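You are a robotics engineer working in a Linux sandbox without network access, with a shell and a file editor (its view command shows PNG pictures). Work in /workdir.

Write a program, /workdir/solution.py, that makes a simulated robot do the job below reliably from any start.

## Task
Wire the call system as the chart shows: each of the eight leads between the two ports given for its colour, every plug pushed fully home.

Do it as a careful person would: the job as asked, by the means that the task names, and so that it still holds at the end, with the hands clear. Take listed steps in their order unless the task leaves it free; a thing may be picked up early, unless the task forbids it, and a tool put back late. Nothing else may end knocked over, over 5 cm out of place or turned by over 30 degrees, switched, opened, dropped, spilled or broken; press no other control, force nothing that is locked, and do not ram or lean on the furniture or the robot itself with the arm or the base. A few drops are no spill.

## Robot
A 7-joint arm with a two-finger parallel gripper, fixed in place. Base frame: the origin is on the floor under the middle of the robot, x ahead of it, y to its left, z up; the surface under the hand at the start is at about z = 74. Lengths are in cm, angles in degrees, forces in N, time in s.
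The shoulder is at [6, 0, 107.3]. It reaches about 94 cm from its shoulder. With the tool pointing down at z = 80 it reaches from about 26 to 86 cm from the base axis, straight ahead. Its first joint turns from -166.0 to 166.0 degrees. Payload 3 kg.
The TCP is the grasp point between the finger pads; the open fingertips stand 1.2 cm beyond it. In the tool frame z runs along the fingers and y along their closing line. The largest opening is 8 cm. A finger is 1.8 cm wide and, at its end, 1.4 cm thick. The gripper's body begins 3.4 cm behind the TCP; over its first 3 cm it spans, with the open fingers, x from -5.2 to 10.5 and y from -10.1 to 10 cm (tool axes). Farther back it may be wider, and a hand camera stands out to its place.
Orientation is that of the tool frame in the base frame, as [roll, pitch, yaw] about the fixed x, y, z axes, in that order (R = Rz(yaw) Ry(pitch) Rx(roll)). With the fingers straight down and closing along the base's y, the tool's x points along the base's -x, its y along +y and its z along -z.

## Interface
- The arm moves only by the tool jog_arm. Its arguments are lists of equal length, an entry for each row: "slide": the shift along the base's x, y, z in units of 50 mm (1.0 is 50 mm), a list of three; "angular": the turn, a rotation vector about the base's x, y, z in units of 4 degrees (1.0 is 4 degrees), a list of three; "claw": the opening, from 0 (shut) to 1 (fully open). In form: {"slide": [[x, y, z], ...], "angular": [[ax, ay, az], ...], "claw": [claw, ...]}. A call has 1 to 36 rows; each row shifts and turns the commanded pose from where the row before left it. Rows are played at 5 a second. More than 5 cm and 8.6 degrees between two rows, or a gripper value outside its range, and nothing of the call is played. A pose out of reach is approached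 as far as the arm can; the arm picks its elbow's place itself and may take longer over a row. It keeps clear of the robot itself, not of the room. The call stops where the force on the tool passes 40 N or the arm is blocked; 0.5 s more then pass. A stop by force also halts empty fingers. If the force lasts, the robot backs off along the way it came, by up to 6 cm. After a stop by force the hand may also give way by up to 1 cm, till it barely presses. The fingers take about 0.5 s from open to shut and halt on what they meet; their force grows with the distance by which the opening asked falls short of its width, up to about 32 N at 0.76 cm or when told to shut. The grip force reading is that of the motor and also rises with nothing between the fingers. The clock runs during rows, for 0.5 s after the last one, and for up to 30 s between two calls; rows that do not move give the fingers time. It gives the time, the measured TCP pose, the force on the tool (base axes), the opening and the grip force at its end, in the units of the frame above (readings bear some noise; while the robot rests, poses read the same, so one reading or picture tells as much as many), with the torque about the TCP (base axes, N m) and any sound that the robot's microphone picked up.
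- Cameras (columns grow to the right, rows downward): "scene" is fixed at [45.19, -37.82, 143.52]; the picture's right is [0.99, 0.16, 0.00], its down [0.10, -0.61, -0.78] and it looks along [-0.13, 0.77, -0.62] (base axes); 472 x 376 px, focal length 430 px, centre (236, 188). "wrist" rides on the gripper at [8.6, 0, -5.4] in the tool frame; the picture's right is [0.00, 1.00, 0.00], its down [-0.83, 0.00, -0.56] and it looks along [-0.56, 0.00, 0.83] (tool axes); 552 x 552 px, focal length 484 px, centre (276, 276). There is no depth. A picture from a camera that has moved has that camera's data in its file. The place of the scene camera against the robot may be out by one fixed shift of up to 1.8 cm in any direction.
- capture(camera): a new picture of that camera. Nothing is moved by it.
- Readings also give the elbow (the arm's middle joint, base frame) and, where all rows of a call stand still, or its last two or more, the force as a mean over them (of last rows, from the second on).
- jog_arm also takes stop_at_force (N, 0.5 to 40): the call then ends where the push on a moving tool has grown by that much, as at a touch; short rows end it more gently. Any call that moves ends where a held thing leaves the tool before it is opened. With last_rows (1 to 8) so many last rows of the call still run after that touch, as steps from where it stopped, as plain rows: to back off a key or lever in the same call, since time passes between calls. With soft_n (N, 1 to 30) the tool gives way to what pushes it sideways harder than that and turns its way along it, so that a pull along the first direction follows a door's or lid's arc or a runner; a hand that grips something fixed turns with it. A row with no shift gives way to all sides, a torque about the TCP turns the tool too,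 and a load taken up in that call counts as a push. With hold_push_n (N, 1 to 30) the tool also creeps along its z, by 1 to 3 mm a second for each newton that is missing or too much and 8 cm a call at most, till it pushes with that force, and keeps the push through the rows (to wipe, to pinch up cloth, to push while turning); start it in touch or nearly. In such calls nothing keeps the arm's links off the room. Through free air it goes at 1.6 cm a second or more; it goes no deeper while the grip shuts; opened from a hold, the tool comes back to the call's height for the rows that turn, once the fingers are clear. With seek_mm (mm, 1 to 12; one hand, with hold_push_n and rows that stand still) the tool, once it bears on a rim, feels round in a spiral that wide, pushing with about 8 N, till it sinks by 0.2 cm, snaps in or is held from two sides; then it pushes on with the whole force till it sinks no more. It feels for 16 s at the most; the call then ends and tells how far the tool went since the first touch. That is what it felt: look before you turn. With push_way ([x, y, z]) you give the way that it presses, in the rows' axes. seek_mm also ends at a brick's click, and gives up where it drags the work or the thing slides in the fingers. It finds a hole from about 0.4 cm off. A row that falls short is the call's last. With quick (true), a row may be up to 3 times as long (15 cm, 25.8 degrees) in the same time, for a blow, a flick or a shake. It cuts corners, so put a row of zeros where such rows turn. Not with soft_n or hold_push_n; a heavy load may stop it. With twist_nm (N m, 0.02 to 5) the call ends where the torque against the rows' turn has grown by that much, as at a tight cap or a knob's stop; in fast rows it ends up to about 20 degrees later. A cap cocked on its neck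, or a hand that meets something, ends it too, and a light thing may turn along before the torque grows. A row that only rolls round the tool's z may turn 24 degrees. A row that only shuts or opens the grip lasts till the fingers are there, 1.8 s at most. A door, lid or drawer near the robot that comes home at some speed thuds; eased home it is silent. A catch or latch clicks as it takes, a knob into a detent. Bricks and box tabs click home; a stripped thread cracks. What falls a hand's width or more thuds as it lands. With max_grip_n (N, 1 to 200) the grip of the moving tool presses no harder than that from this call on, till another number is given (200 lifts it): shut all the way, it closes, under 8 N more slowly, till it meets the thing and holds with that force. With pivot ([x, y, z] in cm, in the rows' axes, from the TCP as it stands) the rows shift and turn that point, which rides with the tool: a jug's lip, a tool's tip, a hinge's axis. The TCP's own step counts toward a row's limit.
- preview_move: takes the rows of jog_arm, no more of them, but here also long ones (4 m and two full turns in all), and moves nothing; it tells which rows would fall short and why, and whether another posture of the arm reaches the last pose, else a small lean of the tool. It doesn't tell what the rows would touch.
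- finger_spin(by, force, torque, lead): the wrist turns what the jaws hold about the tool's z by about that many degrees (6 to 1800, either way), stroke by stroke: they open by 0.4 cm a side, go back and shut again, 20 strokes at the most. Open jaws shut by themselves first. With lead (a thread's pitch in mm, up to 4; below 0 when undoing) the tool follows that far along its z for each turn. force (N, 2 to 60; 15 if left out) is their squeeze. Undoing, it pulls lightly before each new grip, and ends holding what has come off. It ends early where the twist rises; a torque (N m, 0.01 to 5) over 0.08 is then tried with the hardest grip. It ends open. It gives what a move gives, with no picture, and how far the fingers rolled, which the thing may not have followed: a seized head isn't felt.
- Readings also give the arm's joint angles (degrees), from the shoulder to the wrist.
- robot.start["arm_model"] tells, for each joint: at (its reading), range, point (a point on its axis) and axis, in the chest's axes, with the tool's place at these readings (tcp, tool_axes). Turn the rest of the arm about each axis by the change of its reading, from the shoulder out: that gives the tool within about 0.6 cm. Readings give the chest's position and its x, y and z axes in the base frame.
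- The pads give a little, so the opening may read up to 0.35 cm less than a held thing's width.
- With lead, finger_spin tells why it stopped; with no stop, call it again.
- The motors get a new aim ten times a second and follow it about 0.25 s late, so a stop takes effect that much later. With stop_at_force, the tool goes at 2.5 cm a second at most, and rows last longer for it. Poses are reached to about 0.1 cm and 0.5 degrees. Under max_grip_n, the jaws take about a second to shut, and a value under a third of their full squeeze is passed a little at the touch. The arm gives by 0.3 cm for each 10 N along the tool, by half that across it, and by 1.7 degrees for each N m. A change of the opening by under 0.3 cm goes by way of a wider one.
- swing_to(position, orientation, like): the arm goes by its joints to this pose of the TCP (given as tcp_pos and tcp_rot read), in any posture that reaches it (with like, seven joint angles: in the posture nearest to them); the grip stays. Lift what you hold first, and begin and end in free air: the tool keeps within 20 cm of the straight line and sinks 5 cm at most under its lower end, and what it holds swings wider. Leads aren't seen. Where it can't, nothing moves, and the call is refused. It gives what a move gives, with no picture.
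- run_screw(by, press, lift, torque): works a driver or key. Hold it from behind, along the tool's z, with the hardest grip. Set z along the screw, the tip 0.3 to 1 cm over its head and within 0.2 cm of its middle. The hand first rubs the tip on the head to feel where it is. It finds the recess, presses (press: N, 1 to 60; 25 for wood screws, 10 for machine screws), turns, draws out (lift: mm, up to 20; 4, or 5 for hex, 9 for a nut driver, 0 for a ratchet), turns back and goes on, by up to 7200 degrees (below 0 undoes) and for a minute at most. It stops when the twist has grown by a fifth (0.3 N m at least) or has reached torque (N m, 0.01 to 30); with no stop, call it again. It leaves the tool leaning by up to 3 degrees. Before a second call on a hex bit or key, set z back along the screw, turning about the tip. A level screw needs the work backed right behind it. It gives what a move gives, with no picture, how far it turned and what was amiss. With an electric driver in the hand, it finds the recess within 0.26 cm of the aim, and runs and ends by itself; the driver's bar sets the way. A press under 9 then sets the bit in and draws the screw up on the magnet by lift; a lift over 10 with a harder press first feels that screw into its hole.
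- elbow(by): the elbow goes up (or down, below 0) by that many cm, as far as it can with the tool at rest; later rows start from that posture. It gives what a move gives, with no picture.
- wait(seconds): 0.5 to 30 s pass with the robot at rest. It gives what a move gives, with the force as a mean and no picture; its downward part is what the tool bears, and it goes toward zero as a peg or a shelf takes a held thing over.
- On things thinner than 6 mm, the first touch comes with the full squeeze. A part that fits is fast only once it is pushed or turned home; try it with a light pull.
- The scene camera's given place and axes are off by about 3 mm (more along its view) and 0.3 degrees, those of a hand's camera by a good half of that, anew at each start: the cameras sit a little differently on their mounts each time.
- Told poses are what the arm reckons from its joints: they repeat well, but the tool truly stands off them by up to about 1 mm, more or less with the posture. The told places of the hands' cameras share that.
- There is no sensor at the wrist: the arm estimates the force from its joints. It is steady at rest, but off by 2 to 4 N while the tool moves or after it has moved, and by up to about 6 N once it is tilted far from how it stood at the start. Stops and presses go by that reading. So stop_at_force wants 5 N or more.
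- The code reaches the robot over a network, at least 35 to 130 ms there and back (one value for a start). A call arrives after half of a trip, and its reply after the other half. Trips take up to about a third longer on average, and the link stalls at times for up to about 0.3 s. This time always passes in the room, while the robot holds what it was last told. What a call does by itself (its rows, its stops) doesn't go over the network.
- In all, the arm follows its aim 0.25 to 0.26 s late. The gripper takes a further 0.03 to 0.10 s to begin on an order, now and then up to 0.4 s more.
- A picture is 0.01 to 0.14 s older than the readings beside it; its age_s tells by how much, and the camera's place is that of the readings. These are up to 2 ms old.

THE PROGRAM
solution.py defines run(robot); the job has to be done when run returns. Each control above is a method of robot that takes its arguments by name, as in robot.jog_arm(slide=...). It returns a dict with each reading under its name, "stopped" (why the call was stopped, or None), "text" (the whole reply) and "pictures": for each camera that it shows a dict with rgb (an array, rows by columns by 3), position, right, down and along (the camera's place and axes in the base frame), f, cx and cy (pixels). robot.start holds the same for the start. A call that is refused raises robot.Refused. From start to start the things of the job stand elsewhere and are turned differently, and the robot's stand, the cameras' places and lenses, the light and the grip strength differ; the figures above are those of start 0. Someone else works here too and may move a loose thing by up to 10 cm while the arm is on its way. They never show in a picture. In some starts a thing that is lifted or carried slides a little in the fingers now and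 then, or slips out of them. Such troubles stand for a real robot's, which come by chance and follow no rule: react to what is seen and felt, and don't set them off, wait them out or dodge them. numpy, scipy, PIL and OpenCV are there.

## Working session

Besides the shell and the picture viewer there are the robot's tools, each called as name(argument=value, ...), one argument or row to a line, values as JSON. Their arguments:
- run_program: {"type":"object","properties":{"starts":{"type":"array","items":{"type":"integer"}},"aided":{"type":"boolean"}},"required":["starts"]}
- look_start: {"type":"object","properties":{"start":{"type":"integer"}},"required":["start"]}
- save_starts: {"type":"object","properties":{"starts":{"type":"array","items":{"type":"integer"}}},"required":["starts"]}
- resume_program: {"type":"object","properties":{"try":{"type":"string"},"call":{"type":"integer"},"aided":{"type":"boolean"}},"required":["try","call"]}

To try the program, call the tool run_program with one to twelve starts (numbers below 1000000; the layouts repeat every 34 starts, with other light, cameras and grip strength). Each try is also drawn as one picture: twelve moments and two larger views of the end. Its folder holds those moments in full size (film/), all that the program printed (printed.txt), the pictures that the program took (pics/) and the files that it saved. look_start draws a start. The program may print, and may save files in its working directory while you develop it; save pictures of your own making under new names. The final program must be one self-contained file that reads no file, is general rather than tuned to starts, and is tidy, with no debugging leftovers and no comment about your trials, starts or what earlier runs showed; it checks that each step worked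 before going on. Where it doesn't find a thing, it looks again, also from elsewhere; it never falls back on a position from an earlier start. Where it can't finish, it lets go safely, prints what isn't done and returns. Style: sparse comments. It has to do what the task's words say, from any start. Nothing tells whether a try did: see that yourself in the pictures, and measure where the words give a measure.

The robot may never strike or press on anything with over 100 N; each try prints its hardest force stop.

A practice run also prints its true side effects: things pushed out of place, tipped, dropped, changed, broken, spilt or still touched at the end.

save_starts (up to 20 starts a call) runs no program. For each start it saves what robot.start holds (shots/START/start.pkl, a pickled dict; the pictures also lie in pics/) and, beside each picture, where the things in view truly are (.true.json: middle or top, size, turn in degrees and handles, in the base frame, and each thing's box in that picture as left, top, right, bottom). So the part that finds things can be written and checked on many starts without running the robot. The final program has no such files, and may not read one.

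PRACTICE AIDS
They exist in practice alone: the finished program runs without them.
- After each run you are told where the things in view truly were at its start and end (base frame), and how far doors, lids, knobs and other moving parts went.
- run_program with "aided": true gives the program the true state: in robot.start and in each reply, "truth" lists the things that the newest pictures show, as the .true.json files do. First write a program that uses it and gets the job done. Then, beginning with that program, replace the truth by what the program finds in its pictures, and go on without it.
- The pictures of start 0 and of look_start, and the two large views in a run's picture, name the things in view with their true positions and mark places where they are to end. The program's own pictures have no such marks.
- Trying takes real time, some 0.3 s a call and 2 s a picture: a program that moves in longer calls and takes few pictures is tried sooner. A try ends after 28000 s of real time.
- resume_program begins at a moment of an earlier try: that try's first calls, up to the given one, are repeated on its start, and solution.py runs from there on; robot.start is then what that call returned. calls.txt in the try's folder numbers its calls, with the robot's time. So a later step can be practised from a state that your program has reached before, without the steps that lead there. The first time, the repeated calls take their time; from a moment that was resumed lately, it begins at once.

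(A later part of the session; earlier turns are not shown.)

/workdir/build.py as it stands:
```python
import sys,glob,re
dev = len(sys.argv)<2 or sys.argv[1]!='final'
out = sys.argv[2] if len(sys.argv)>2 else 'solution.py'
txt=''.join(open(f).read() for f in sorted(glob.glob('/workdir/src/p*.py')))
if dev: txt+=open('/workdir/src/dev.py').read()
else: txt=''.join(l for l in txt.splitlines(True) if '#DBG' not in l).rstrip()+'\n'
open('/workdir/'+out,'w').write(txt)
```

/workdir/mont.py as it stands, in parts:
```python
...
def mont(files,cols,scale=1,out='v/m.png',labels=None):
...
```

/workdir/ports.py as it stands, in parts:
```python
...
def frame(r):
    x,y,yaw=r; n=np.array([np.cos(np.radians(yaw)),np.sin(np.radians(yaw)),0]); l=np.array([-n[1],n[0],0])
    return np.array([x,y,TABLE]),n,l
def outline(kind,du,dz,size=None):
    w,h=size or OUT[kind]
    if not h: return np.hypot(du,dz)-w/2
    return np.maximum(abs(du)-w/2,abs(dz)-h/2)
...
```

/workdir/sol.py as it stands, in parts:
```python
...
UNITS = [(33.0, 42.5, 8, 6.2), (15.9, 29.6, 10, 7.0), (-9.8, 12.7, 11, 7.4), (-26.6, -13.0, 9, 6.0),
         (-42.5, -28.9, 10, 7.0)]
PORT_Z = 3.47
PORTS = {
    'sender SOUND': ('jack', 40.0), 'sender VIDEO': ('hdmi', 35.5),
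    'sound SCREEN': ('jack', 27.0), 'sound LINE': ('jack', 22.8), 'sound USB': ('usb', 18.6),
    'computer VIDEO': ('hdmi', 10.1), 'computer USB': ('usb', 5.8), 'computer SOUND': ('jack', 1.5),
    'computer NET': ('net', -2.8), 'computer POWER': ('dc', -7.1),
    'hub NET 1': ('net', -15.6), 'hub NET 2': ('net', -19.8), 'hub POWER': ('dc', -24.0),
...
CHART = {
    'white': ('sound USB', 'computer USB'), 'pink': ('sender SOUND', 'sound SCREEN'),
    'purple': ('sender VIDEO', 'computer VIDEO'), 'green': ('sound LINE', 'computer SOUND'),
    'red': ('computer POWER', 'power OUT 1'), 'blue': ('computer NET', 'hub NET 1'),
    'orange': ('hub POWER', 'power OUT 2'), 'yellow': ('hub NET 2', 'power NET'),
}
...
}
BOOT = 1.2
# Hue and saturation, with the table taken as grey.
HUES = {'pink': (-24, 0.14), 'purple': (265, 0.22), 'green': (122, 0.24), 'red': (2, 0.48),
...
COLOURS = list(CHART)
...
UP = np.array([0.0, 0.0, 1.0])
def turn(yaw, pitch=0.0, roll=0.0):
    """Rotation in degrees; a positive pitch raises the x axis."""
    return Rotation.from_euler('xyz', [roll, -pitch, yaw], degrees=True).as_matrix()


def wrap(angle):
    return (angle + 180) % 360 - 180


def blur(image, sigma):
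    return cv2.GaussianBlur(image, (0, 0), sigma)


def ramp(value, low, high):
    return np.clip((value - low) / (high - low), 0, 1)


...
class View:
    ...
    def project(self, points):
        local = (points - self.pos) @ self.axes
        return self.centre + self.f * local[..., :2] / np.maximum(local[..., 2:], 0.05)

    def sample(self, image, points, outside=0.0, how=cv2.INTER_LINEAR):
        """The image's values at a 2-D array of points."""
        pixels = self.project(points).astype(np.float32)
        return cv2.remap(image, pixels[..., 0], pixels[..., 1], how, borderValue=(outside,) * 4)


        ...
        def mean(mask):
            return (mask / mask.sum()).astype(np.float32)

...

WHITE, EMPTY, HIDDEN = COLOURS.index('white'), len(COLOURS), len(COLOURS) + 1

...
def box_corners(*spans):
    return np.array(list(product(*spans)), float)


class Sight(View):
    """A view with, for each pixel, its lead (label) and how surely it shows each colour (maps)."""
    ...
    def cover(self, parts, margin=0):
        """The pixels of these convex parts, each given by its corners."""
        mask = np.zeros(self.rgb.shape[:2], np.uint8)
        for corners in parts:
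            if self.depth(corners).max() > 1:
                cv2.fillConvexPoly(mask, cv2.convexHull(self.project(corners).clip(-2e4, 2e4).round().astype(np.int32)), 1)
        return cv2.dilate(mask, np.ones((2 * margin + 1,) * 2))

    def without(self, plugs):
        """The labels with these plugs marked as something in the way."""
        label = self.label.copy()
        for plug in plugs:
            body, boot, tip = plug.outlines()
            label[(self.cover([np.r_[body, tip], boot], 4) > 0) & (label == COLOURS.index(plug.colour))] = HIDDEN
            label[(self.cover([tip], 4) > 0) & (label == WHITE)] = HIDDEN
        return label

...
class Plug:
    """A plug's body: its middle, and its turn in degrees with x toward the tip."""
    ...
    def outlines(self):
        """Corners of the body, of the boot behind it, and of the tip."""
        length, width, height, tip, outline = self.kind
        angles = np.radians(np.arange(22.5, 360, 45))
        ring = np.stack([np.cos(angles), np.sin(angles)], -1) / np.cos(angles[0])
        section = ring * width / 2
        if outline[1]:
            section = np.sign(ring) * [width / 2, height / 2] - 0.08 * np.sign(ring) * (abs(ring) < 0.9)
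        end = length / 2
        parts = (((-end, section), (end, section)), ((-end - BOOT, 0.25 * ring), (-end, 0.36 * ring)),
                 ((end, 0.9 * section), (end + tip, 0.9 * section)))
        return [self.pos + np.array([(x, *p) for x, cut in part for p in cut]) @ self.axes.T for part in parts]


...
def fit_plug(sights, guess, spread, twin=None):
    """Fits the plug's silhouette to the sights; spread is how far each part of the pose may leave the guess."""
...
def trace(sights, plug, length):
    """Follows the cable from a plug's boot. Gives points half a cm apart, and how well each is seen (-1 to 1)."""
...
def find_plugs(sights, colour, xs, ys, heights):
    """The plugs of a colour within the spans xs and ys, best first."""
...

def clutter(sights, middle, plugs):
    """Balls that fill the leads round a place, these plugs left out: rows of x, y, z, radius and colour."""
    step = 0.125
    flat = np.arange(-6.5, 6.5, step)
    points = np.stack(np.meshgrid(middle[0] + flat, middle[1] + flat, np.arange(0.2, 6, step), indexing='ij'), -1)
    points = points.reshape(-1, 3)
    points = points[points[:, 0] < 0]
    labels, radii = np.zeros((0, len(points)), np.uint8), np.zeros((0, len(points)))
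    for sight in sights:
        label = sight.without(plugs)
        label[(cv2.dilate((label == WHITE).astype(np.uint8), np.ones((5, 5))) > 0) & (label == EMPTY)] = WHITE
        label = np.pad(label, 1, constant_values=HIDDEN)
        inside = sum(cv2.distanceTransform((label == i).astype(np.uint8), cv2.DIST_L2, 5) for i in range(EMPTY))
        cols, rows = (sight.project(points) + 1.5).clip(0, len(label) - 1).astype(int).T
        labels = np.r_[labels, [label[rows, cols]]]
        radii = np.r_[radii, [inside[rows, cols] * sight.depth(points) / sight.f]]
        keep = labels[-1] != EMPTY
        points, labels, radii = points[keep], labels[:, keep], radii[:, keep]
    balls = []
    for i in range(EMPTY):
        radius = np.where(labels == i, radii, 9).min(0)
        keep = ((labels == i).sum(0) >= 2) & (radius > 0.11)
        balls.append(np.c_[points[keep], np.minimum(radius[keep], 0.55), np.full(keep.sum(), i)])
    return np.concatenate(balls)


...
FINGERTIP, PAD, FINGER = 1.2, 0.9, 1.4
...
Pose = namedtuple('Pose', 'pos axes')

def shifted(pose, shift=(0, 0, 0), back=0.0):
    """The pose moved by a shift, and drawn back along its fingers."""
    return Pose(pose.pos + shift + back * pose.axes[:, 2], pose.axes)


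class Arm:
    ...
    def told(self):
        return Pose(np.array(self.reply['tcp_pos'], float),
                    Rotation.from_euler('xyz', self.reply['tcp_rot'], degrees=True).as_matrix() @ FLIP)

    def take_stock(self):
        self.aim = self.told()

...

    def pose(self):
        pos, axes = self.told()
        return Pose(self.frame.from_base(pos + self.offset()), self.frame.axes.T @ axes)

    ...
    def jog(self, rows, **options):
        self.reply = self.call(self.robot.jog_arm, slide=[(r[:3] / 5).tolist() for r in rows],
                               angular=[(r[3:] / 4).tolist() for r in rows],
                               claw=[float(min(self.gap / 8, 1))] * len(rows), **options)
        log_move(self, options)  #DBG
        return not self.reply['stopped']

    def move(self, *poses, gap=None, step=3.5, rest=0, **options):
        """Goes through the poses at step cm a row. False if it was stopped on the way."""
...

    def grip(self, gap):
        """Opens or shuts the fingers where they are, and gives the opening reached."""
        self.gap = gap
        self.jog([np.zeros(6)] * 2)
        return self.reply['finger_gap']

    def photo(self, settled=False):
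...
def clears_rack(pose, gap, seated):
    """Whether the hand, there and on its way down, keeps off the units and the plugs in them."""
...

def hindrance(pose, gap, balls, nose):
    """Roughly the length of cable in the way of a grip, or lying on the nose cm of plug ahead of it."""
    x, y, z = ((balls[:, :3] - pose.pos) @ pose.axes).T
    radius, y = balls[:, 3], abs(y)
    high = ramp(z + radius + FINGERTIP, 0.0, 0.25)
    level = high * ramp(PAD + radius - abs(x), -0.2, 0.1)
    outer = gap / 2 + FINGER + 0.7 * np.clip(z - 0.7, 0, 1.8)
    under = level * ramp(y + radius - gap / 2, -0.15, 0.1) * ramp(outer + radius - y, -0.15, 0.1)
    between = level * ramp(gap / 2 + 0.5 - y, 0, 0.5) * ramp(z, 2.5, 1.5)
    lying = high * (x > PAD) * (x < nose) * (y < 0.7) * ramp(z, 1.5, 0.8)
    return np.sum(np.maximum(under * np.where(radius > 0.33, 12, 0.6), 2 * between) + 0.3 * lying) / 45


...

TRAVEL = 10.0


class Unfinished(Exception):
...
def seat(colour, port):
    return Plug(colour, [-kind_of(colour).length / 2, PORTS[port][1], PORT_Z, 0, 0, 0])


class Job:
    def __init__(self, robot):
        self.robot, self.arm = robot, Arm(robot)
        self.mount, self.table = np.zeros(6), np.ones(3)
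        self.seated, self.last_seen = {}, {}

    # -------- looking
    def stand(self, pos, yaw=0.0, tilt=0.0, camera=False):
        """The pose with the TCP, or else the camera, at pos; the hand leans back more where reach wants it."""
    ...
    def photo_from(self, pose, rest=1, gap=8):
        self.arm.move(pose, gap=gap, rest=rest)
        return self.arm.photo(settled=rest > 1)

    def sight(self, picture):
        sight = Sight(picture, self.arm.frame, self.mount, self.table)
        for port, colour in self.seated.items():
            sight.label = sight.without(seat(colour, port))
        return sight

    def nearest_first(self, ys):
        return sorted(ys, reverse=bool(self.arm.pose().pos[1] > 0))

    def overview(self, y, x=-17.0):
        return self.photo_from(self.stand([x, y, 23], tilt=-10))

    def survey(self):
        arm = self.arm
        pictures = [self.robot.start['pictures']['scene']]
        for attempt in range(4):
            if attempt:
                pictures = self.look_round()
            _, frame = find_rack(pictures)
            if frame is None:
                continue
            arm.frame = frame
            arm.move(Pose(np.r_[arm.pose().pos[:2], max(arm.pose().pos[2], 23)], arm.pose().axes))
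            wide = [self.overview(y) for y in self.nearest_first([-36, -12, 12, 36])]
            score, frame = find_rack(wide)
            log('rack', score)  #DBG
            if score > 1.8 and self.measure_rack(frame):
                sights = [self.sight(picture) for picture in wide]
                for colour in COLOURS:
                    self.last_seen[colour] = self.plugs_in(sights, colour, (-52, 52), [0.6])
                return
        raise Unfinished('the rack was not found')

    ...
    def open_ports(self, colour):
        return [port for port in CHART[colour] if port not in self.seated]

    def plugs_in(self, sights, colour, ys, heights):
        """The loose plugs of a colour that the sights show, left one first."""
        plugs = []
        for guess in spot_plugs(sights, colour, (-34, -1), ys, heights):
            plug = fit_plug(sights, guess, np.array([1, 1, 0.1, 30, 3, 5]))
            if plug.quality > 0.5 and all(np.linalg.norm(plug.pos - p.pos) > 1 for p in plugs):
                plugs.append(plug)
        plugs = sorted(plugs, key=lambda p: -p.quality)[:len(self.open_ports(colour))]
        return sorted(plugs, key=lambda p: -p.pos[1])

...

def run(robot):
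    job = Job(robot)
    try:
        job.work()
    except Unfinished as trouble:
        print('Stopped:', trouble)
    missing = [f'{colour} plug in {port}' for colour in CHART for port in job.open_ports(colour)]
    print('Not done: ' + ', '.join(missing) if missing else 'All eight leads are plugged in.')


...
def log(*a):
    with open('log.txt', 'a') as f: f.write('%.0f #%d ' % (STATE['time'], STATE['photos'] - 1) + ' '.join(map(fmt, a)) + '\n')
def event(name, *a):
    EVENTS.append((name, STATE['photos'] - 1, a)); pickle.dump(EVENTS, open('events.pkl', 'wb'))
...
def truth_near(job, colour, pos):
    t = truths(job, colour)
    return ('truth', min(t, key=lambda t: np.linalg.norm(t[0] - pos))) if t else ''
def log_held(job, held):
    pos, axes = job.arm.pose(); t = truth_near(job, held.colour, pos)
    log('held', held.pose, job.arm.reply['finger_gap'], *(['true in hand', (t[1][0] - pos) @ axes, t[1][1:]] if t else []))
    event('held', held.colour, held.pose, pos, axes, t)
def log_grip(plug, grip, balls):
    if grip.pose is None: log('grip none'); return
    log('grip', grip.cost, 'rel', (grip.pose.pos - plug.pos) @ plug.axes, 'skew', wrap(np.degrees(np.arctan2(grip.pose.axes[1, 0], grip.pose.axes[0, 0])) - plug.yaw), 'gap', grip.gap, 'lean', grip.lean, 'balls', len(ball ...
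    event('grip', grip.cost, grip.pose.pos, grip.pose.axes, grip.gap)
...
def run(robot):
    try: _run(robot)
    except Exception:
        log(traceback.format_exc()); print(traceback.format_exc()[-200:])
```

View /workdir/v/a.png

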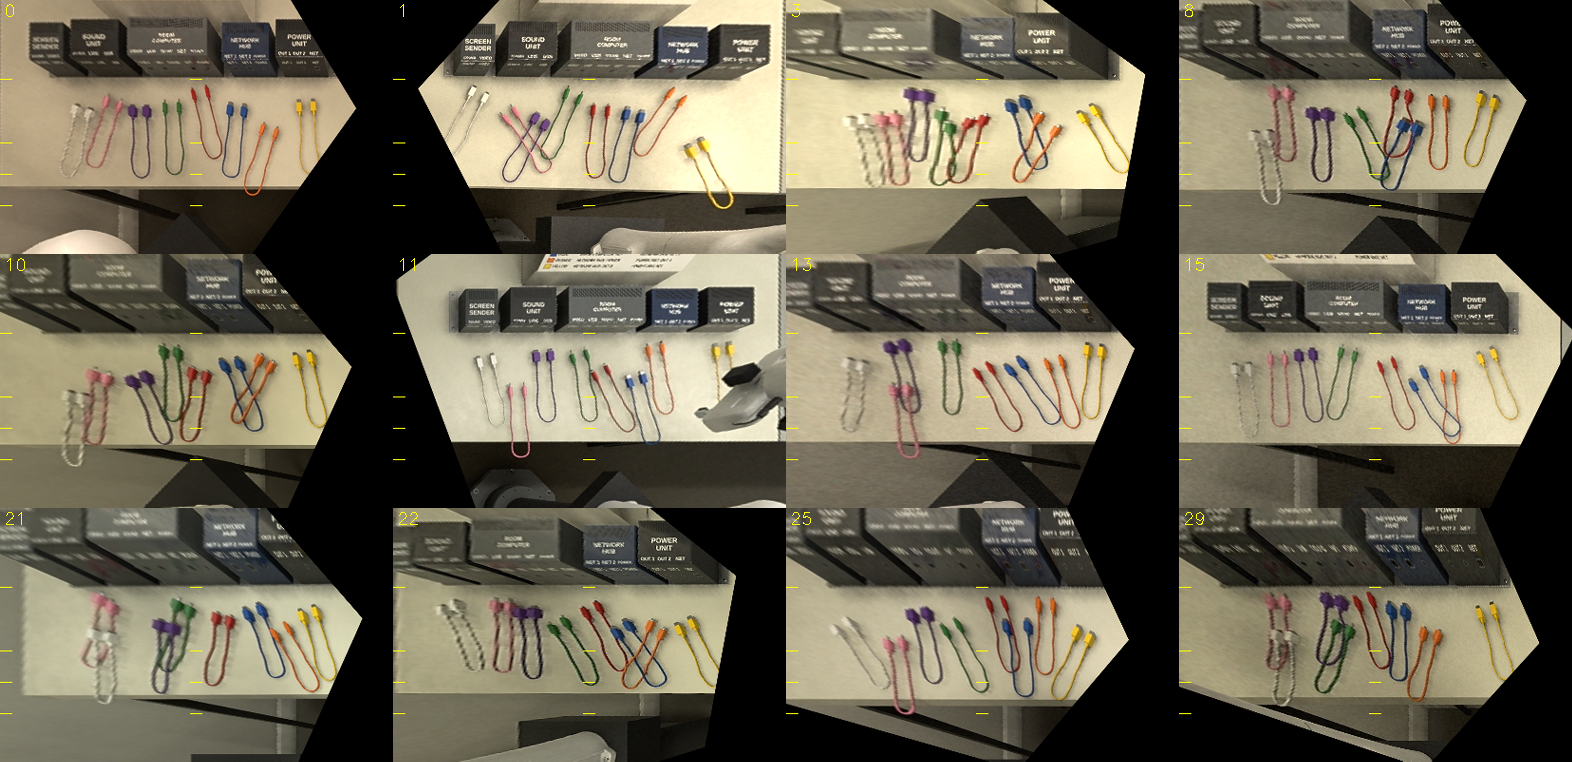

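```bash
cd /workdir && python3 - <<'EOF'
s=open('src/p2_see.py').read()
s=s.replace('''        section = ring * width / 2
        if outline[1]:
            section = np.sign(ring) * [width / 2, height / 2] - 0.08 * np.sign(ring) * (abs(ring) < 0.9)
        end = length / 2
        parts = (((-end, section), (end, section)), ((-end - BOOT, 0.25 * ring), (-end, 0.36 * ring)),
                 ((end, 0.9 * section), (end + tip, 0.9 * section)))
        return [self.pos + np.array([(x, *p) for x, cut in part for p in cut]) @ self.axes.T for part in parts]
''','''        section, metal = ring * width / 2, ring * (outline[0] - 0.15) / 2
        if outline[1]:
            section = np.sign(ring) * [width / 2, height / 2] - 0.08 * np.sign(ring) * (abs(ring) < 0.9)
            metal = np.sign(ring) * (np.array(outline) - 0.1) / 2
        end = length / 2
        parts = (((-end, section), (end, section)), ((-end - BOOT, 0.25 * ring), (-end, 0.36 * ring)),
                 ((end, metal), (end + tip, metal)))
        return [self.pos + np.array([(x, *p) for x, cut in part for p in cut]) @ self.axes.T for part in parts]

    def shell(self, boot=1.0):
        """Small solid balls along its edges, like those of clutter; the boot is taken so many times as long."""
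        points = np.concatenate([np.linspace(part[8:], part[8:] + stretch * (part[:8] - part[8:]), 10).reshape(-1, 3)
                                 for part, stretch in zip(self.outlines(), (1, boot, 1))])
        return np.c_[points, np.tile([0.05, SOLID], (len(points), 1))]
''')
s=s.replace("WHITE, EMPTY, HIDDEN = COLOURS.index('white'), len(COLOURS), len(COLOURS) + 1","WHITE, EMPTY, HIDDEN, SOLID = COLOURS.index('white'), len(COLOURS), len(COLOURS) + 1, -1")
s=s.replace("label[(self.cover([tip], 4) > 0) & (label == WHITE)]","label[(self.cover([tip], 8) > 0) & (label == WHITE)]")
s=s.replace("[np.r_[body, tip], boot], 4)","[body, boot, tip], 5)")
open('src/p2_see.py','w').write(s)

s=open('src/p3_arm.py').read()
a=s.index('def hindrance')
s=s[:a]+'''def hindrance(pose, gap, balls, nose=0.0):
    """Roughly the length of cable in the way of a grip, or lying on the nose cm of plug ahead of it."""
    x, y, z = ((balls[:, :3] - pose.pos) @ pose.axes).T
    radius, y = balls[:, 3], abs(y)
    high = ramp(z + radius + FINGERTIP, 0.0, 0.25)
    level = high * ramp(PAD + radius - abs(x), -0.2, 0.1)
    outer = gap / 2 + FINGER + 0.7 * np.clip(z - 0.7, 0, 1.8)
    under = level * ramp(y + radius - gap / 2, -0.15, 0.1) * ramp(outer + radius - y, -0.15, 0.1)
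    between = level * ramp(gap / 2 + 0.8 - y, 0, 0.8)
    lying = high * (x > PAD) * (x < nose) * (y < 0.7) * ramp(z, 1.5, 0.8)
    solid = np.where(balls[:, 4] == SOLID, 30, 12 * (radius > 0.33))
    return np.sum(np.maximum(0.6 * under, 2 * between) + solid * np.maximum(under, between) + 0.3 * lying) / 45


def lowest(axes):
    """How far the fingertips reach below the TCP."""
    return FINGERTIP * axes[2, 2] + PAD * abs(axes[2, 0])


Grip = namedtuple('Grip', 'cost pose gap lean')
Pinch = namedtuple('Pinch', 'cost pose gap heading behind')


def plan_grip(arm, plug, balls, leans, seated):
    """The best way to take a plug by its sides, so that the hand has one of the leans once the plug is level."""
    kind = plug.kind
    balls = balls[np.linalg.norm(balls[:, :2] - plug.pos[:2], axis=1) < 5]
    roll = np.radians(plug.roll if kind.outline[1] else 0)
    width = max(kind.width * abs(np.cos(roll)) + kind.height * abs(np.sin(roll)) - 0.1, kind.width)
    best = Grip(np.inf, None, 0, 0)
    for lean, skew, along, high, room in product(leans, (0, 12, -12, 22, -22, 32, -32), (-0.35, 0.05, -0.75, -1.15),
                                                 (0.28, 0.52), (0.5, 0.28, 0.8)):
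        cost = (0.012 * (lean - leans[0]) + (skew / 45) ** 2 + 0.5 * (along + 0.35) ** 2 + 0.4 * (high - 0.28)
                + 0.5 * abs(room - 0.5) + np.sin(roll) ** 2)
        tilt = lean + plug.pitch
        if cost >= best.cost or not -15 < tilt < 23:
            continue
        axes, middle = turn(plug.yaw + skew, tilt), plug.at(along)
        rise = max(middle[2] - kind.height / 2, 0) + high + lowest(axes) - middle[2]
        pose = Pose(middle + axes[:, 2] * rise / axes[2, 2], axes)
        slant = np.radians(abs(skew))
        gap = width / np.cos(slant) + 2 * PAD * np.tan(slant) + 2 * room
        cost += hindrance(pose, gap, balls, kind.length / 2 + kind.tip - along)
        if cost < best.cost and clears_rack(pose, gap, seated) and arm.reaches(pose, 1.0):
            best = Grip(cost, pose, gap, lean)
    return best


def plan_pinch(arm, plug, line, seen, balls, seated):
    """The best way to pinch the plug's cable, whose middle line is given, to tow it."""
    apart = (balls[:, None, :3] - line) * [1, 1, 0.45]
    own = (balls[:, 4] == COLOURS.index(plug.colour)) & (np.linalg.norm(apart, axis=2).min(1) < 0.55)
    balls = np.r_[balls[~own], plug.shell(0)]
    best = Pinch(np.inf, None, 0, 0, 0)
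    for i in range(len(line) - 2):
        if seen[:i + 3].mean() < 0.5 or seen[max(i - 1, 0):i + 2].min() < 0.3:
            continue
        near = balls[np.linalg.norm(balls[:, :2] - line[i, :2], axis=1) < 4.5]
        stretch = line[max(i - 2, 0):i + 3]
        heading = np.degrees(np.arctan2(*(stretch[0] - stretch[-1])[1::-1]))
        for flip, skew, tilt, room in product((0, 180), (0, 20, -20, 40, -40), (0, 9, 18), (0.5, 0.3)):
            cost = 0.025 * i + flip / 500 + (skew / 80) ** 2 + 0.012 * tilt + 0.5 - room + 0.5 * (1 - seen[i])
            if cost >= best.cost:
                continue
            axes = turn(heading + flip + skew, tilt)
            rise = max(line[i, 2] - 0.65, 0.02) + lowest(axes) - line[i, 2]
            pose = Pose(line[i] + axes[:, 2] * rise / axes[2, 2] + axes[:, 0] * tilt / 45, axes)
            gap = 2 * (abs((stretch - pose.pos) @ axes[:, 1]).max() + 0.25 + room)
            cost += hindrance(pose, gap, near)
            if cost < best.cost and clears_rack(pose, gap, seated) and arm.reaches(pose, 1.0):
                best = Pinch(cost, pose, gap, heading, plug.kind.length / 2 + BOOT + i / 2)
    return best

'''
s=s.replace('''    def grip(self, gap):''','''    def heard(self, sound):
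        return any(sound in text for text in self.sounds)

    def grip(self, gap):''')
s=s.replace('''def shifted(''','''def angles(axes):
    """Yaw and lean of a hand."""
    return np.degrees([np.arctan2(axes[1, 0], axes[0, 0]), np.arcsin(axes[2, 0])])


def shifted(''')
open('src/p3_arm.py','w').write(s)

s=open('src/p0_base.py').read()
s=s.replace("BOOT = 1.2\n","BOOT, CABLE = 1.2, 38.0\n")
open('src/p0_base.py','w').write(s)

s=open('src/p4_job.py').read()
s=s.replace('''        self.seated, self.last_seen = {}, {}
''','''        self.seated, self.last_seen, self.wide = {}, {}, []
        self.tries = dict.fromkeys(ORDER, 0)
''')
s=s.replace("TRAVEL = 10.0\n","TRAVEL = 10.0\nORDER = ['orange', 'yellow', 'red', 'blue', 'purple', 'white', 'green', 'pink']\n")
s=s.replace('''        for port, colour in self.seated.items():
            sight.label = sight.without(seat(colour, port))
''','''        sight.label = sight.without([seat(colour, port) for port, colour in self.seated.items()])
''')
a=s.index('    def plugs_in'); b=s.index('def run(robot)')
s=s[:a]+'''    def plugs_in(self, sights, colour):
        """The loose plugs of a colour that the sights show, left one first."""
        heights = [0.6, 1.5, 2.4] if len(sights) > 1 else [0.6]
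        ys = [sight.pos[1] for sight in sights]
        plugs = find_plugs(sights, colour, (-36, -1), (min(ys) - 24, max(ys) + 24), heights)
        return sorted(plugs[:len(self.open_ports(colour))], key=lambda p: -p.pos[1])

    def find(self, colour):
        """Looks where the lead was last seen, then along the whole table."""
        wanted, last = len(self.open_ports(colour)), self.last_seen[colour]
        y = np.clip(np.mean([p.pos[1] for p in last] or [PORTS[port][1] for port in CHART[colour]]), -42, 42)
        self.wide, plugs = [], []
        along = sorted(range(-44, 45, 22), key=lambda u: abs(u - y))
        for u, x in [(y, -17), (y - 10, -23), (y + 10, -21)] + [(u, -23) for u in along]:
            self.wide.append(self.sight(self.overview(np.clip(u, -44, 44), x)))
            plugs = self.plugs_in(self.wide, colour)
            if len(plugs) == wanted and min(p.quality for p in plugs) > 0.65 or plugs and len(self.wide) >= 3:
                break
        self.last_seen[colour] = plugs or last
        log('find', colour, len(self.wide), [(p.pose[:4], p.quality) for p in plugs])  #DBG
        return plugs

    def look_at(self, place):
        x, y, _ = place
        side = 1 if self.arm.pose().pos[1] > y else -1
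        stands = [self.stand([x - 10, y + s * 6, 15], -s * 14, 0, True) for s in (side, -side)]
        stands.append(self.stand([x - 3.5, y, 16.5], 0, -8, True))
        return [self.sight(self.photo_from(pose)) for pose in stands]

    def inspect(self, guess):
        """Looks at a plug from three sides. Gives its pose, or None, and the sights."""
        sights = self.look_at(guess.pos)
        plugs = plugs_round(sights, guess.colour, guess.pos, 4)
        if not plugs:
            log('not seen close')  #DBG
            return None, sights
        plug = max(plugs, key=lambda p: p.quality - 0.2 * np.linalg.norm(p.pos[:2] - guess.pos[:2]))
        log('inspect', plug.colour, plug.pose, plug.quality, truth_near(self, plug.colour, plug.pos))  #DBG
        event('inspect', plug.colour, plug.pose, plug.quality, list(self.seated.items()))  #DBG
        if plug.pos[2] < plug.kind.height / 2 + 0.15 and abs(plug.pitch) < 7:
            plug = Plug(plug.colour, [*plug.pos[:2], plug.kind.height / 2, plug.yaw, 0, plug.roll], plug.quality)
        return plug, sights

    def obstacles(self, sights, plug, middle):
        """All that lies round a place, but for this plug, as balls."""
        balls = clutter(sights, middle, [plug])
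        thick = balls[(balls[:, 3] > 0.33) & (np.linalg.norm(balls[:, :2] - middle[:2], axis=1) < 6), 4]
        others = [p for i, colour in enumerate(COLOURS) if np.sum(thick == i) > 60 and self.open_ports(colour)
                  for p in plugs_round(sights, colour, middle, 7) if np.linalg.norm(p.pos - plug.pos) > 0.9]
        return np.concatenate([balls] + [p.shell() for p in others]
                              + [seat(colour, port).shell(2.6) for port, colour in self.seated.items()])

    def free_spot(self, colour, axes, behind, height):
        """The hand's pose that leaves a plug, held so far behind its middle, in the open."""
        start = self.arm.pose().pos
        x, y = np.meshgrid(np.arange(-34, 0, 0.25), np.arange(-50, 50, 0.25), indexing='ij')
        weights = np.r_[np.where(np.array(COLOURS) == colour, 0.6, 1), 0, np.nan].astype(np.float32)
        layers = [s.sample(weights[s.label], np.stack([x, y, 0 * x + 0.5], -1), np.nan) for s in self.wide]
        busy = blur(np.nan_to_num(np.fmax.reduce(layers), nan=0.25), 7)
        cost = 15 * busy + 5 * np.roll(busy, round(4 * behind), 0) + 0.03 * abs(y - start[1]) + 0.03 * abs(x + 12)
        cost[(x < behind - 28) | (x > -8)] = np.inf
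        anchors = [seat(colour, port).at(-2.6) for port in CHART[colour] if port in self.seated]
        for i in np.argsort(cost[::4, ::4], axis=None):
            pose = Pose(np.array([x[::4, ::4].flat[i] - behind, y[::4, ::4].flat[i], height]), axes)
            if all(np.linalg.norm(pose.pos - a) + behind < CABLE - 6 for a in anchors) and self.arm.reaches(pose, 3):
                log('spot', pose.pos + [behind, 0, 0], cost[::4, ::4].flat[i])  #DBG
                return pose
        return Pose(np.r_[start[:2], height], axes)

    # -------- handling

    def leans(self, port):
        """Leans of the hand with which it can reach into this port."""
        at = np.array([-1.2, PORTS[port][1], PORT_Z + 1])
        least = next((lean for lean in range(6, 25, 2) if self.arm.reaches(Pose(at, turn(0, lean)), 1.2)), 24)
        return [least, least + 7, least + 14]

    def let_go(self, gap):
        arm = self.arm
        arm.grip(gap)
        clear = shifted(arm.pose(), back=4.5)
        arm.move(clear, shifted(clear, max(TRAVEL - clear.pos[2], 0) * UP), step=2)

    def take(self, pose, gap, least, most):
        """Comes down to a pose and shuts the fingers. True if what they hold is as thick as expected."""
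        arm = self.arm
        above = shifted(pose, back=4.5)
        arm.move(shifted(above, max(TRAVEL - above.pos[2], 0) * UP), above, gap=gap, rest=2)
        if arm.move(shifted(pose, back=3), step=1.5):
            arm.move(pose, step=0.4, rest=1, stop_at_force=12)
        off = arm.pose().pos - pose.pos
        held = arm.grip(0) if np.linalg.norm(off) < 0.3 else -1
        log('take', held, off, arm.reply['contact_force'])  #DBG
        if not least < held < most:
            self.let_go(gap)
        return least < held < most

    def lay_down(self, colour, axes, behind, height, gap):
        """Lowers what is held while drawing it back, so that the plug comes to lie facing the rack."""
        end = self.free_spot(colour, axes, behind, height)
        drop = min(behind + 4, 11)
        self.arm.move(shifted(end, [min(drop, behind + 1.5), 0, drop]), shifted(end, [min(behind, 3), 0, 2]), step=1.5)
        self.arm.photo()  #DBG
        self.arm.move(end, step=0.6, stop_at_force=10)
        self.let_go(gap)
        return end.pos + [behind, 0, 0]

    def tow(self, plug, sights, limit):
        """Draws a plug into the open by its cable. Gives its new place, or None."""
        middle = trace(sights, plug, 3.5)[0][-1]
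        sights = sights + self.look_at(middle)
        line, seen = trace(sights, plug, 9)
        pinch = plan_pinch(self.arm, plug, line, seen, self.obstacles(sights, plug, middle), self.seated)
        log_pinch(plug, pinch, line, seen)  #DBG
        if pinch.cost > limit or not self.take(pinch.pose, pinch.gap, 0.08, 0.75):
            return None
        pose, (yaw, tilt) = self.arm.pose(), angles(pinch.pose.axes)
        away = -turn(pinch.heading)[:, 0] - [1, 0, 0]
        self.arm.move(shifted(pose, 1.2 * away + 2.5 * UP), shifted(pose, 2.2 * away + min(pinch.behind + 4, 11) * UP), step=1.2)
        self.arm.photo()  #DBG
        log('lifted', self.arm.reply['finger_gap'], self.arm.reply['contact_force'])  #DBG
        axes = turn(np.clip(wrap(yaw - pinch.heading), -80, 80), tilt)
        return self.lay_down(plug.colour, axes, pinch.behind, lowest(axes) + 0.5, 2.0)

    def push_home(self, home, kind):
        """With the tip before its port, feels for the hole and pushes till the plug snaps in."""
        arm = self.arm
        arm.sounds.clear()
        arm.jog([np.zeros(6)] * 4, hold_push_n=16, seek_mm=4, push_way=arm.frame.axes[:, 0].tolist())
        arm.take_stock()
        went = arm.reply.get('the tool went since the first touch')
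        log('insert', arm.heard('snap'), home.pos - arm.pose().pos, went, (arm.reply['stopped'] or '')[18:50])  #DBG
        for _ in range(2):
            if not arm.heard('snap') and home.pos[0] - arm.pose().pos[0] < kind.tip - 0.1:
                arm.move(shifted(arm.aim_in_frame(), [0.5, 0, 0]), step=0.25, rest=1)
                log('  push', arm.heard('snap'), home.pos - arm.pose().pos, arm.reply['contact_force'])  #DBG
        arm.take_stock()
        return arm.heard('snap')

    def plug_in(self, plug, grip, port):
        """Takes a plug to its port. If it doesn't go in, gives the place where it was left."""
        arm, kind = self.arm, plug.kind
        if not self.take(grip.pose, grip.gap, kind.width - 0.17, kind.width + 0.1):
            return plug.pos
        # The fingers turn the plug into line and centre it.
        pos, axes = arm.pose()
        x, _, z = (plug.pos - pos) @ axes
        held = Plug(plug.colour, [x, 0, z, 0, -grip.lean, 0])
        axes = turn(0, grip.lean)
        home = Pose(seat(plug.colour, port).pos - axes @ held.pos, axes)
        height = min(5.5 + 0.25 * abs(home.pos[1] - pos[1]), 12)
        lifted = shifted(arm.pose(), height * UP - 1.5 * plug.axes[:, 0])
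        across = Pose(np.array([min(lifted.pos[0], -8), home.pos[1], max(lifted.pos[2], 8)]), axes)
        arm.move(lifted, across, step=2, rest=1)
        arm.photo()  #DBG
        log_held(self, held)  #DBG
        arm.move(shifted(home, [-4.5, 0, 3.5]), shifted(home, [-kind.tip - 1.5, 0, 1]), step=2, rest=2)
        arm.photo()
        log_held(self, held)  #DBG
        if abs(arm.reply['finger_gap'] - kind.width) > 0.25:
            log('lost')  #DBG
            self.let_go(grip.gap)
            return arm.pose().pos
        arm.move(shifted(home, [-kind.tip - 0.8, 0, 0]), shifted(home, [-kind.tip - 0.5, 0, 0]), step=1, rest=1)
        if self.push_home(home, kind):
            self.seated[port] = plug.colour
            log('SEATED', port, len(self.seated))  #DBG
            self.let_go(kind.width + 1.1)
            return None
        clear = shifted(arm.pose(), [-kind.tip - 1.5, 0, 0])
        arm.move(clear, shifted(clear, [-2, 0, 3.5]), step=0.8)
        arm.photo()  #DBG
        log_held(self, held)  #DBG
        return self.lay_down(plug.colour, axes, 0.5, home.pos[2] - PORT_Z + kind.height / 2 + 0.4, kind.width + 1.1)

    def advance(self, colour):
        """Tries to seat one more plug of this lead, or else to get one into the open."""
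        limit = 0.7 + 0.25 * self.tries[colour]
        self.tries[colour] += 1
        plugs, ports = self.find(colour), self.open_ports(colour)
        if len(plugs) == 1:
            ports = [min(ports, key=lambda port: abs(PORTS[port][1] - plugs[0].pos[1]))]
        # The plug that opens the loop goes first, so that the other is not dragged to the rack.
        pairs = sorted(zip(plugs, ports, (1, -1)), key=lambda p: p[2] * (p[0].pos[1] - PORTS[p[1]][1]))
        blocked = []
        for guess, port, _ in pairs:
            plug, sights = self.inspect(guess)
            if plug is None:
                continue
            grip = plan_grip(self.arm, plug, self.obstacles(sights, plug, plug.pos), self.leans(port), self.seated)
            log_grip(plug, grip)  #DBG
            if grip.cost < limit:
                place = self.plug_in(plug, grip, port)
                if place is None:
                    self.tries[colour] = 0
                return self.note(guess, place)
            blocked.append((guess, plug, sights))
        for guess, plug, sights in blocked:
            place = self.tow(plug, sights, limit + 0.3)
            if place is not None:
                return self.note(guess, place)

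    def note(self, plug, place):
        """Remembers where a plug has gone; no place means into its port."""
        others = [p for p in self.last_seen[plug.colour] if p is not plug]
        self.last_seen[plug.colour] = others + ([] if place is None else [Plug(plug.colour, [*place, 0, 0, 0])])

    def check_seats(self):
        for y in self.nearest_first([(u0 + u1) / 2 for u0, u1, _, _ in UNITS]):
            sight = Sight(self.photo_from(self.stand([-8, y, 21], 0, -10, True)), self.arm.frame, self.mount, self.table)
            for port, colour in self.seated.items():
                if abs(PORTS[port][1] - y) < 9 and any(u0 < y < u1 and u0 < PORTS[port][1] < u1 for u0, u1, _, _ in UNITS):
                    plug = fit_plug([sight], seat(colour, port), np.array([1, 0.1, 0.01, 1, 1, 2]))
                    log('seat', port, plug.pos - seat(colour, port).pos, plug.quality)  #DBG

    def work(self):
        self.survey()
        while waiting := [c for c in ORDER if self.open_ports(c) and self.tries[c] < 6]:
            self.advance(min(waiting, key=lambda c: self.tries[c] // 3))
        self.check_seats()
        for y in self.nearest_first([-30, 0, 30]):  #DBG
            self.overview(y)  #DBG


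'''+s[b:]
s=s.replace("self.plugs_in(sights, colour, (-52, 52), [0.6])","self.plugs_in(sights, colour)")
open('src/p4_job.py','w').write(s)

s=open('src/p2_see.py').read()
s=s.replace('''def clutter(''','''def plugs_round(sights, colour, middle, reach):
    x, y, _ = middle
    return find_plugs(sights, colour, (x - reach, min(x + reach, -0.5)), (y - reach, y + reach), [0.6, 1.2, 1.8, 2.5, 3.3])


def clutter(''')
open('src/p2_see.py','w').write(s)

s=open('src/p3_arm.py').read()
s=s.replace('''    def pose(self):
        pos, axes = self.told()
''','''    def aim_in_frame(self):
        return self.pose(self.aim)

    def pose(self, told=None):
        pos, axes = told or self.told()
''')
open('src/p3_arm.py','w').write(s)

s=open('src/dev.py').read()
s=s.replace("def log_grip(plug, grip, balls):","def log_pinch(plug, p, line, seen):\n    event('pinch', plug.colour, plug.pose, line, seen, tuple(p.pose) if p.pose else None, p.gap)\n    log('pinch', p.cost, *([p.pose.pos, angles(p.pose.axes), 'gap', p.gap, 'head', p.heading, 'behind', p.behind] if p.pose else [seen]))\ndef log_grip(plug, grip):")
s=s.replace(", 'balls', len(balls))",")")
open('src/dev.py','w').write(s)
EOF
python3 build.py dev sol.py && python3 build.py dev && cat > vg.py <<'EOF'
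import sys; from sol import *; from lr import *
PAL=[(255,255,255),(180,130,255),(200,0,150),(0,200,0),(0,0,255),(255,100,0),(0,140,255),(0,255,255),(128,128,128)]
class J(Job):
    def __init__(s,seated): s.seated=dict(seated)
class A:
    def reaches(s,*a): return True
def panel(r,i,reach=6.5,replan=False):
    pin=[e for e in r.ev if e[0]=='pinch' and e[1]==i]
    if pin: e=min([e for e in r.ev if e[0]=='inspect' and e[1]<i],key=lambda e:np.linalg.norm(e[2][1][:2]-pin[0][2][1][:2])+0.01*(i-e[1]))
    else: e=[e for e in r.ev if e[0]=='inspect' and e[1]==i][0]
    colour,pose,q,seated=e[2]; j=e[1]
    S=[r.sight(k) for k in sorted({j-2,j-1,j,i-2,i-1,i})]
    for s in S: s.label=s.without([seat(c,port) for port,c in seated])
    plug=Plug(colour,pose); mid=trace(S[:3],plug,3.5)[0][-1] if pin else plug.pos
    B=J(seated).obstacles(S,plug,mid); k=552/(2*reach)
    top=np.zeros((552,552,3),np.uint8); px=lambda p:(int(276+(p[1]-mid[1])*k),int(276+(p[0]-mid[0])*k))
    for b in B[np.argsort(B[:,2])]: cv2.circle(top,px(b),max(1,int(b[3]*k*0.5)),[int(c*(0.3+0.7*min(b[2]/3,1))) if b[4]>=0 else 200 for c in PAL[int(b[4])]],-1)
    im=r.img(i); s=S[-1]
    for part in plug.outlines():
        cv2.polylines(top,[cv2.convexHull(np.array([px(p) for p in part]))],True,(255,255,0))
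        cv2.polylines(im,[cv2.convexHull(s.project(part).round().astype(np.int32))],True,(255,255,0))
    G=[(g[2][1],g[2][2],g[2][3]) for g in r.ev if g[0]=='grip' and g[1]==i]
    if pin:
        _,_,line,seen,ps,gap=pin[0][2]; G=[(*ps,gap)] if ps else []
        for p,v in zip(line,seen):
            c=(0,255,0) if v>0.6 else (0,255,255) if v>0 else (0,0,255)
            cv2.circle(top,px(p),2,c,-1); cv2.circle(im,tuple(s.project(p).round().astype(int)),2,c,-1)
    if replan:
        g=plan_grip(A(),plug,B,[6,13,20],dict(seated)); G=[(*g.pose,g.gap)] if g.pose else []
        line,seen=trace(S,plug,9); p=plan_pinch(A(),plug,line,seen,B,dict(seated)); G+=[(*p.pose,p.gap)] if p.pose else []
        print(i,g.cost,p.cost)
    for pos,axes,gap in G:
        for sd in (1,-1):
            c=pos+box_corners((-.9,.9),(sd*gap/2,sd*(gap/2+1.4)),(-1.2,))@axes.T
            cv2.polylines(top,[cv2.convexHull(np.array([px(p) for p in c]))],True,(255,255,255))
            cv2.polylines(im,[cv2.convexHull(s.project(c).round().astype(np.int32))],True,(255,255,255))
    return [im,top]
if __name__=='__main__':
    ims=[];lab=[]
    for a in sys.argv[3:]:
        d,idx=a.split(':'); r=Run(d)
        for i in idx.split(','): ims+=panel(r,int(i.rstrip('r')),replan=i[-1]=='r'); lab+=[r.d.split('start')[1]+'#'+i,'']
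    mont(ims,int(sys.argv[1]),float(sys.argv[2]),'v/a.png',lab)
EOF
time python3 vg.py 4 0.7 013_start1:27r,52r,61r,82r,99r,113r
```

```text
27 1.0355482218648349 0.202376708433691
52 1.7943558011372431 0.29685227832507977
61 0.6313945919863804 0.09288729837262022
82 1.0683143261678116 0.3125
99 5.0528081649395595 0.636276819201301
113 3.1447914768730194 0.575
real	0m8.492s
user	0m12.573s
sys	0m0.288s
```

View /workdir/v/a.png

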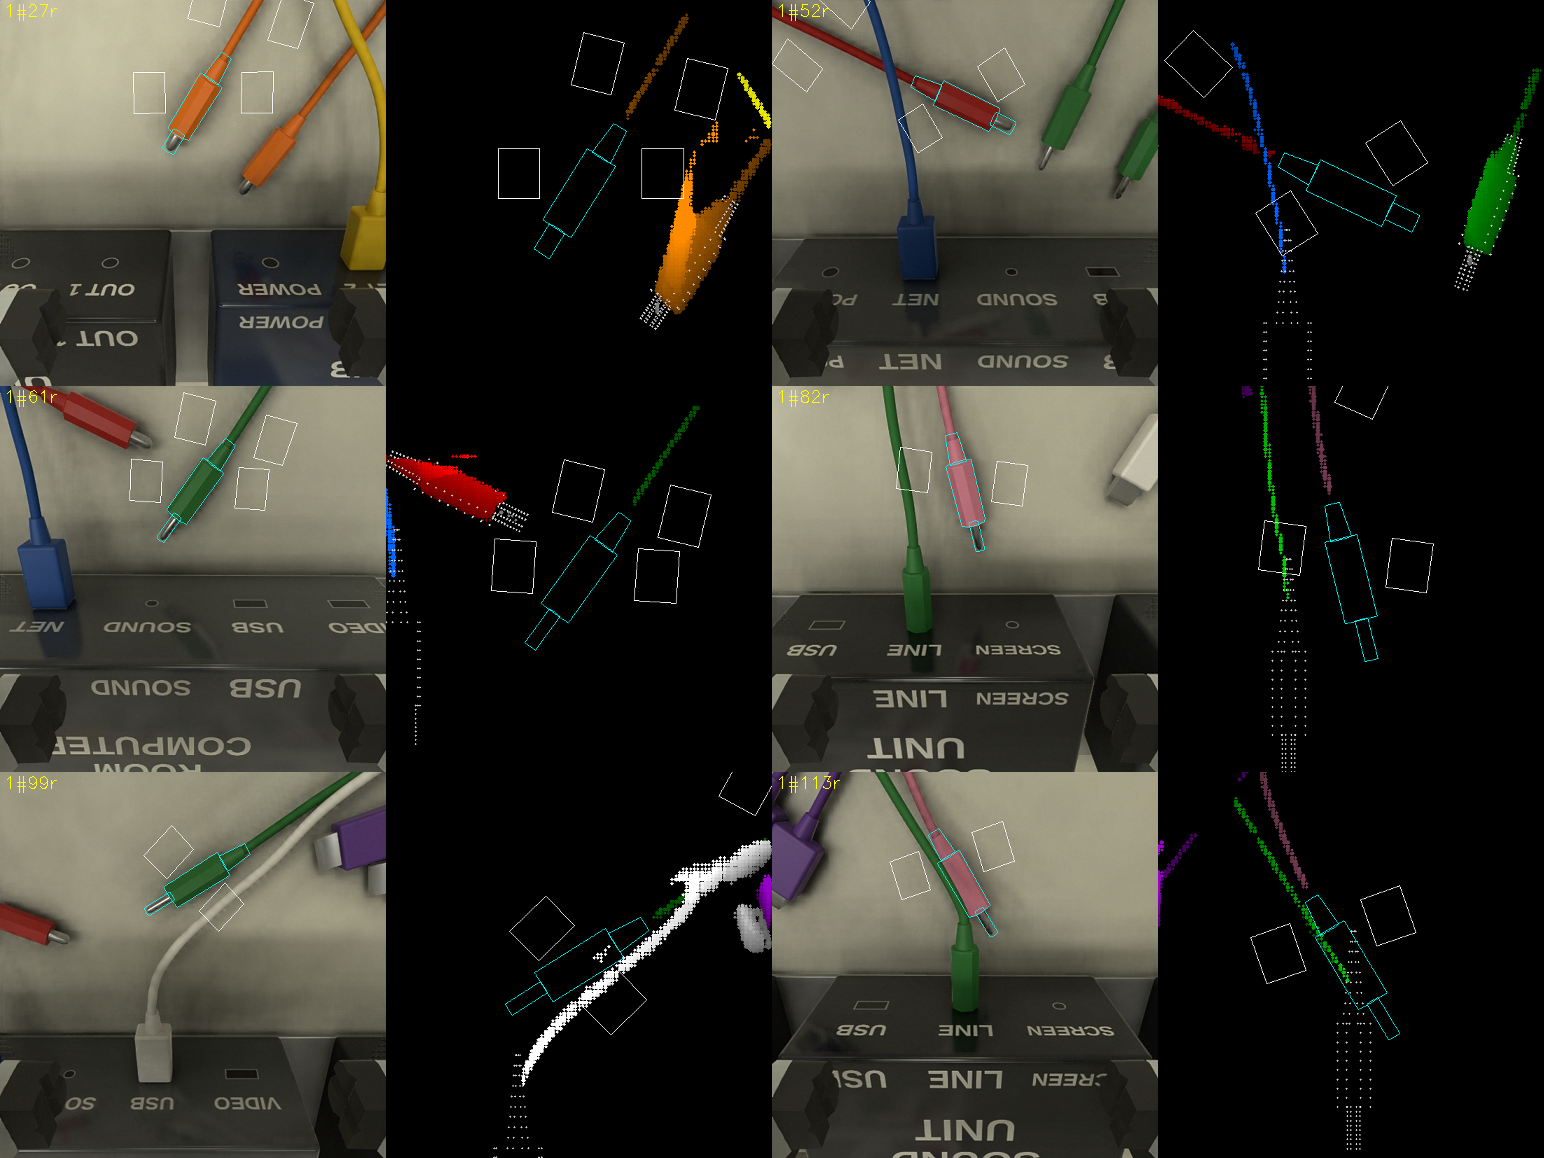

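```bash
cd /workdir && python3 - <<'EOF'
s=open('src/p4_job.py').read()
s=s.replace('''        return np.concatenate([balls] + [p.shell() for p in others]
''','''        balls = clutter(sights, middle, [plug] + [p for p in others if p.quality > 0.6]) if others else balls
        return np.concatenate([balls] + [p.shell() for p in others]
''')
s=s.replace("line, seen = trace(sights, plug, 9)","line, seen = trace(sights, plug, 8.5)")
open('src/p4_job.py','w').write(s)
EOF
python3 build.py dev sol.py && python3 build.py dev && python3 -m pyflakes solution.py 2>/dev/null; python3 --version
```

```text
Python 3.13.15
```

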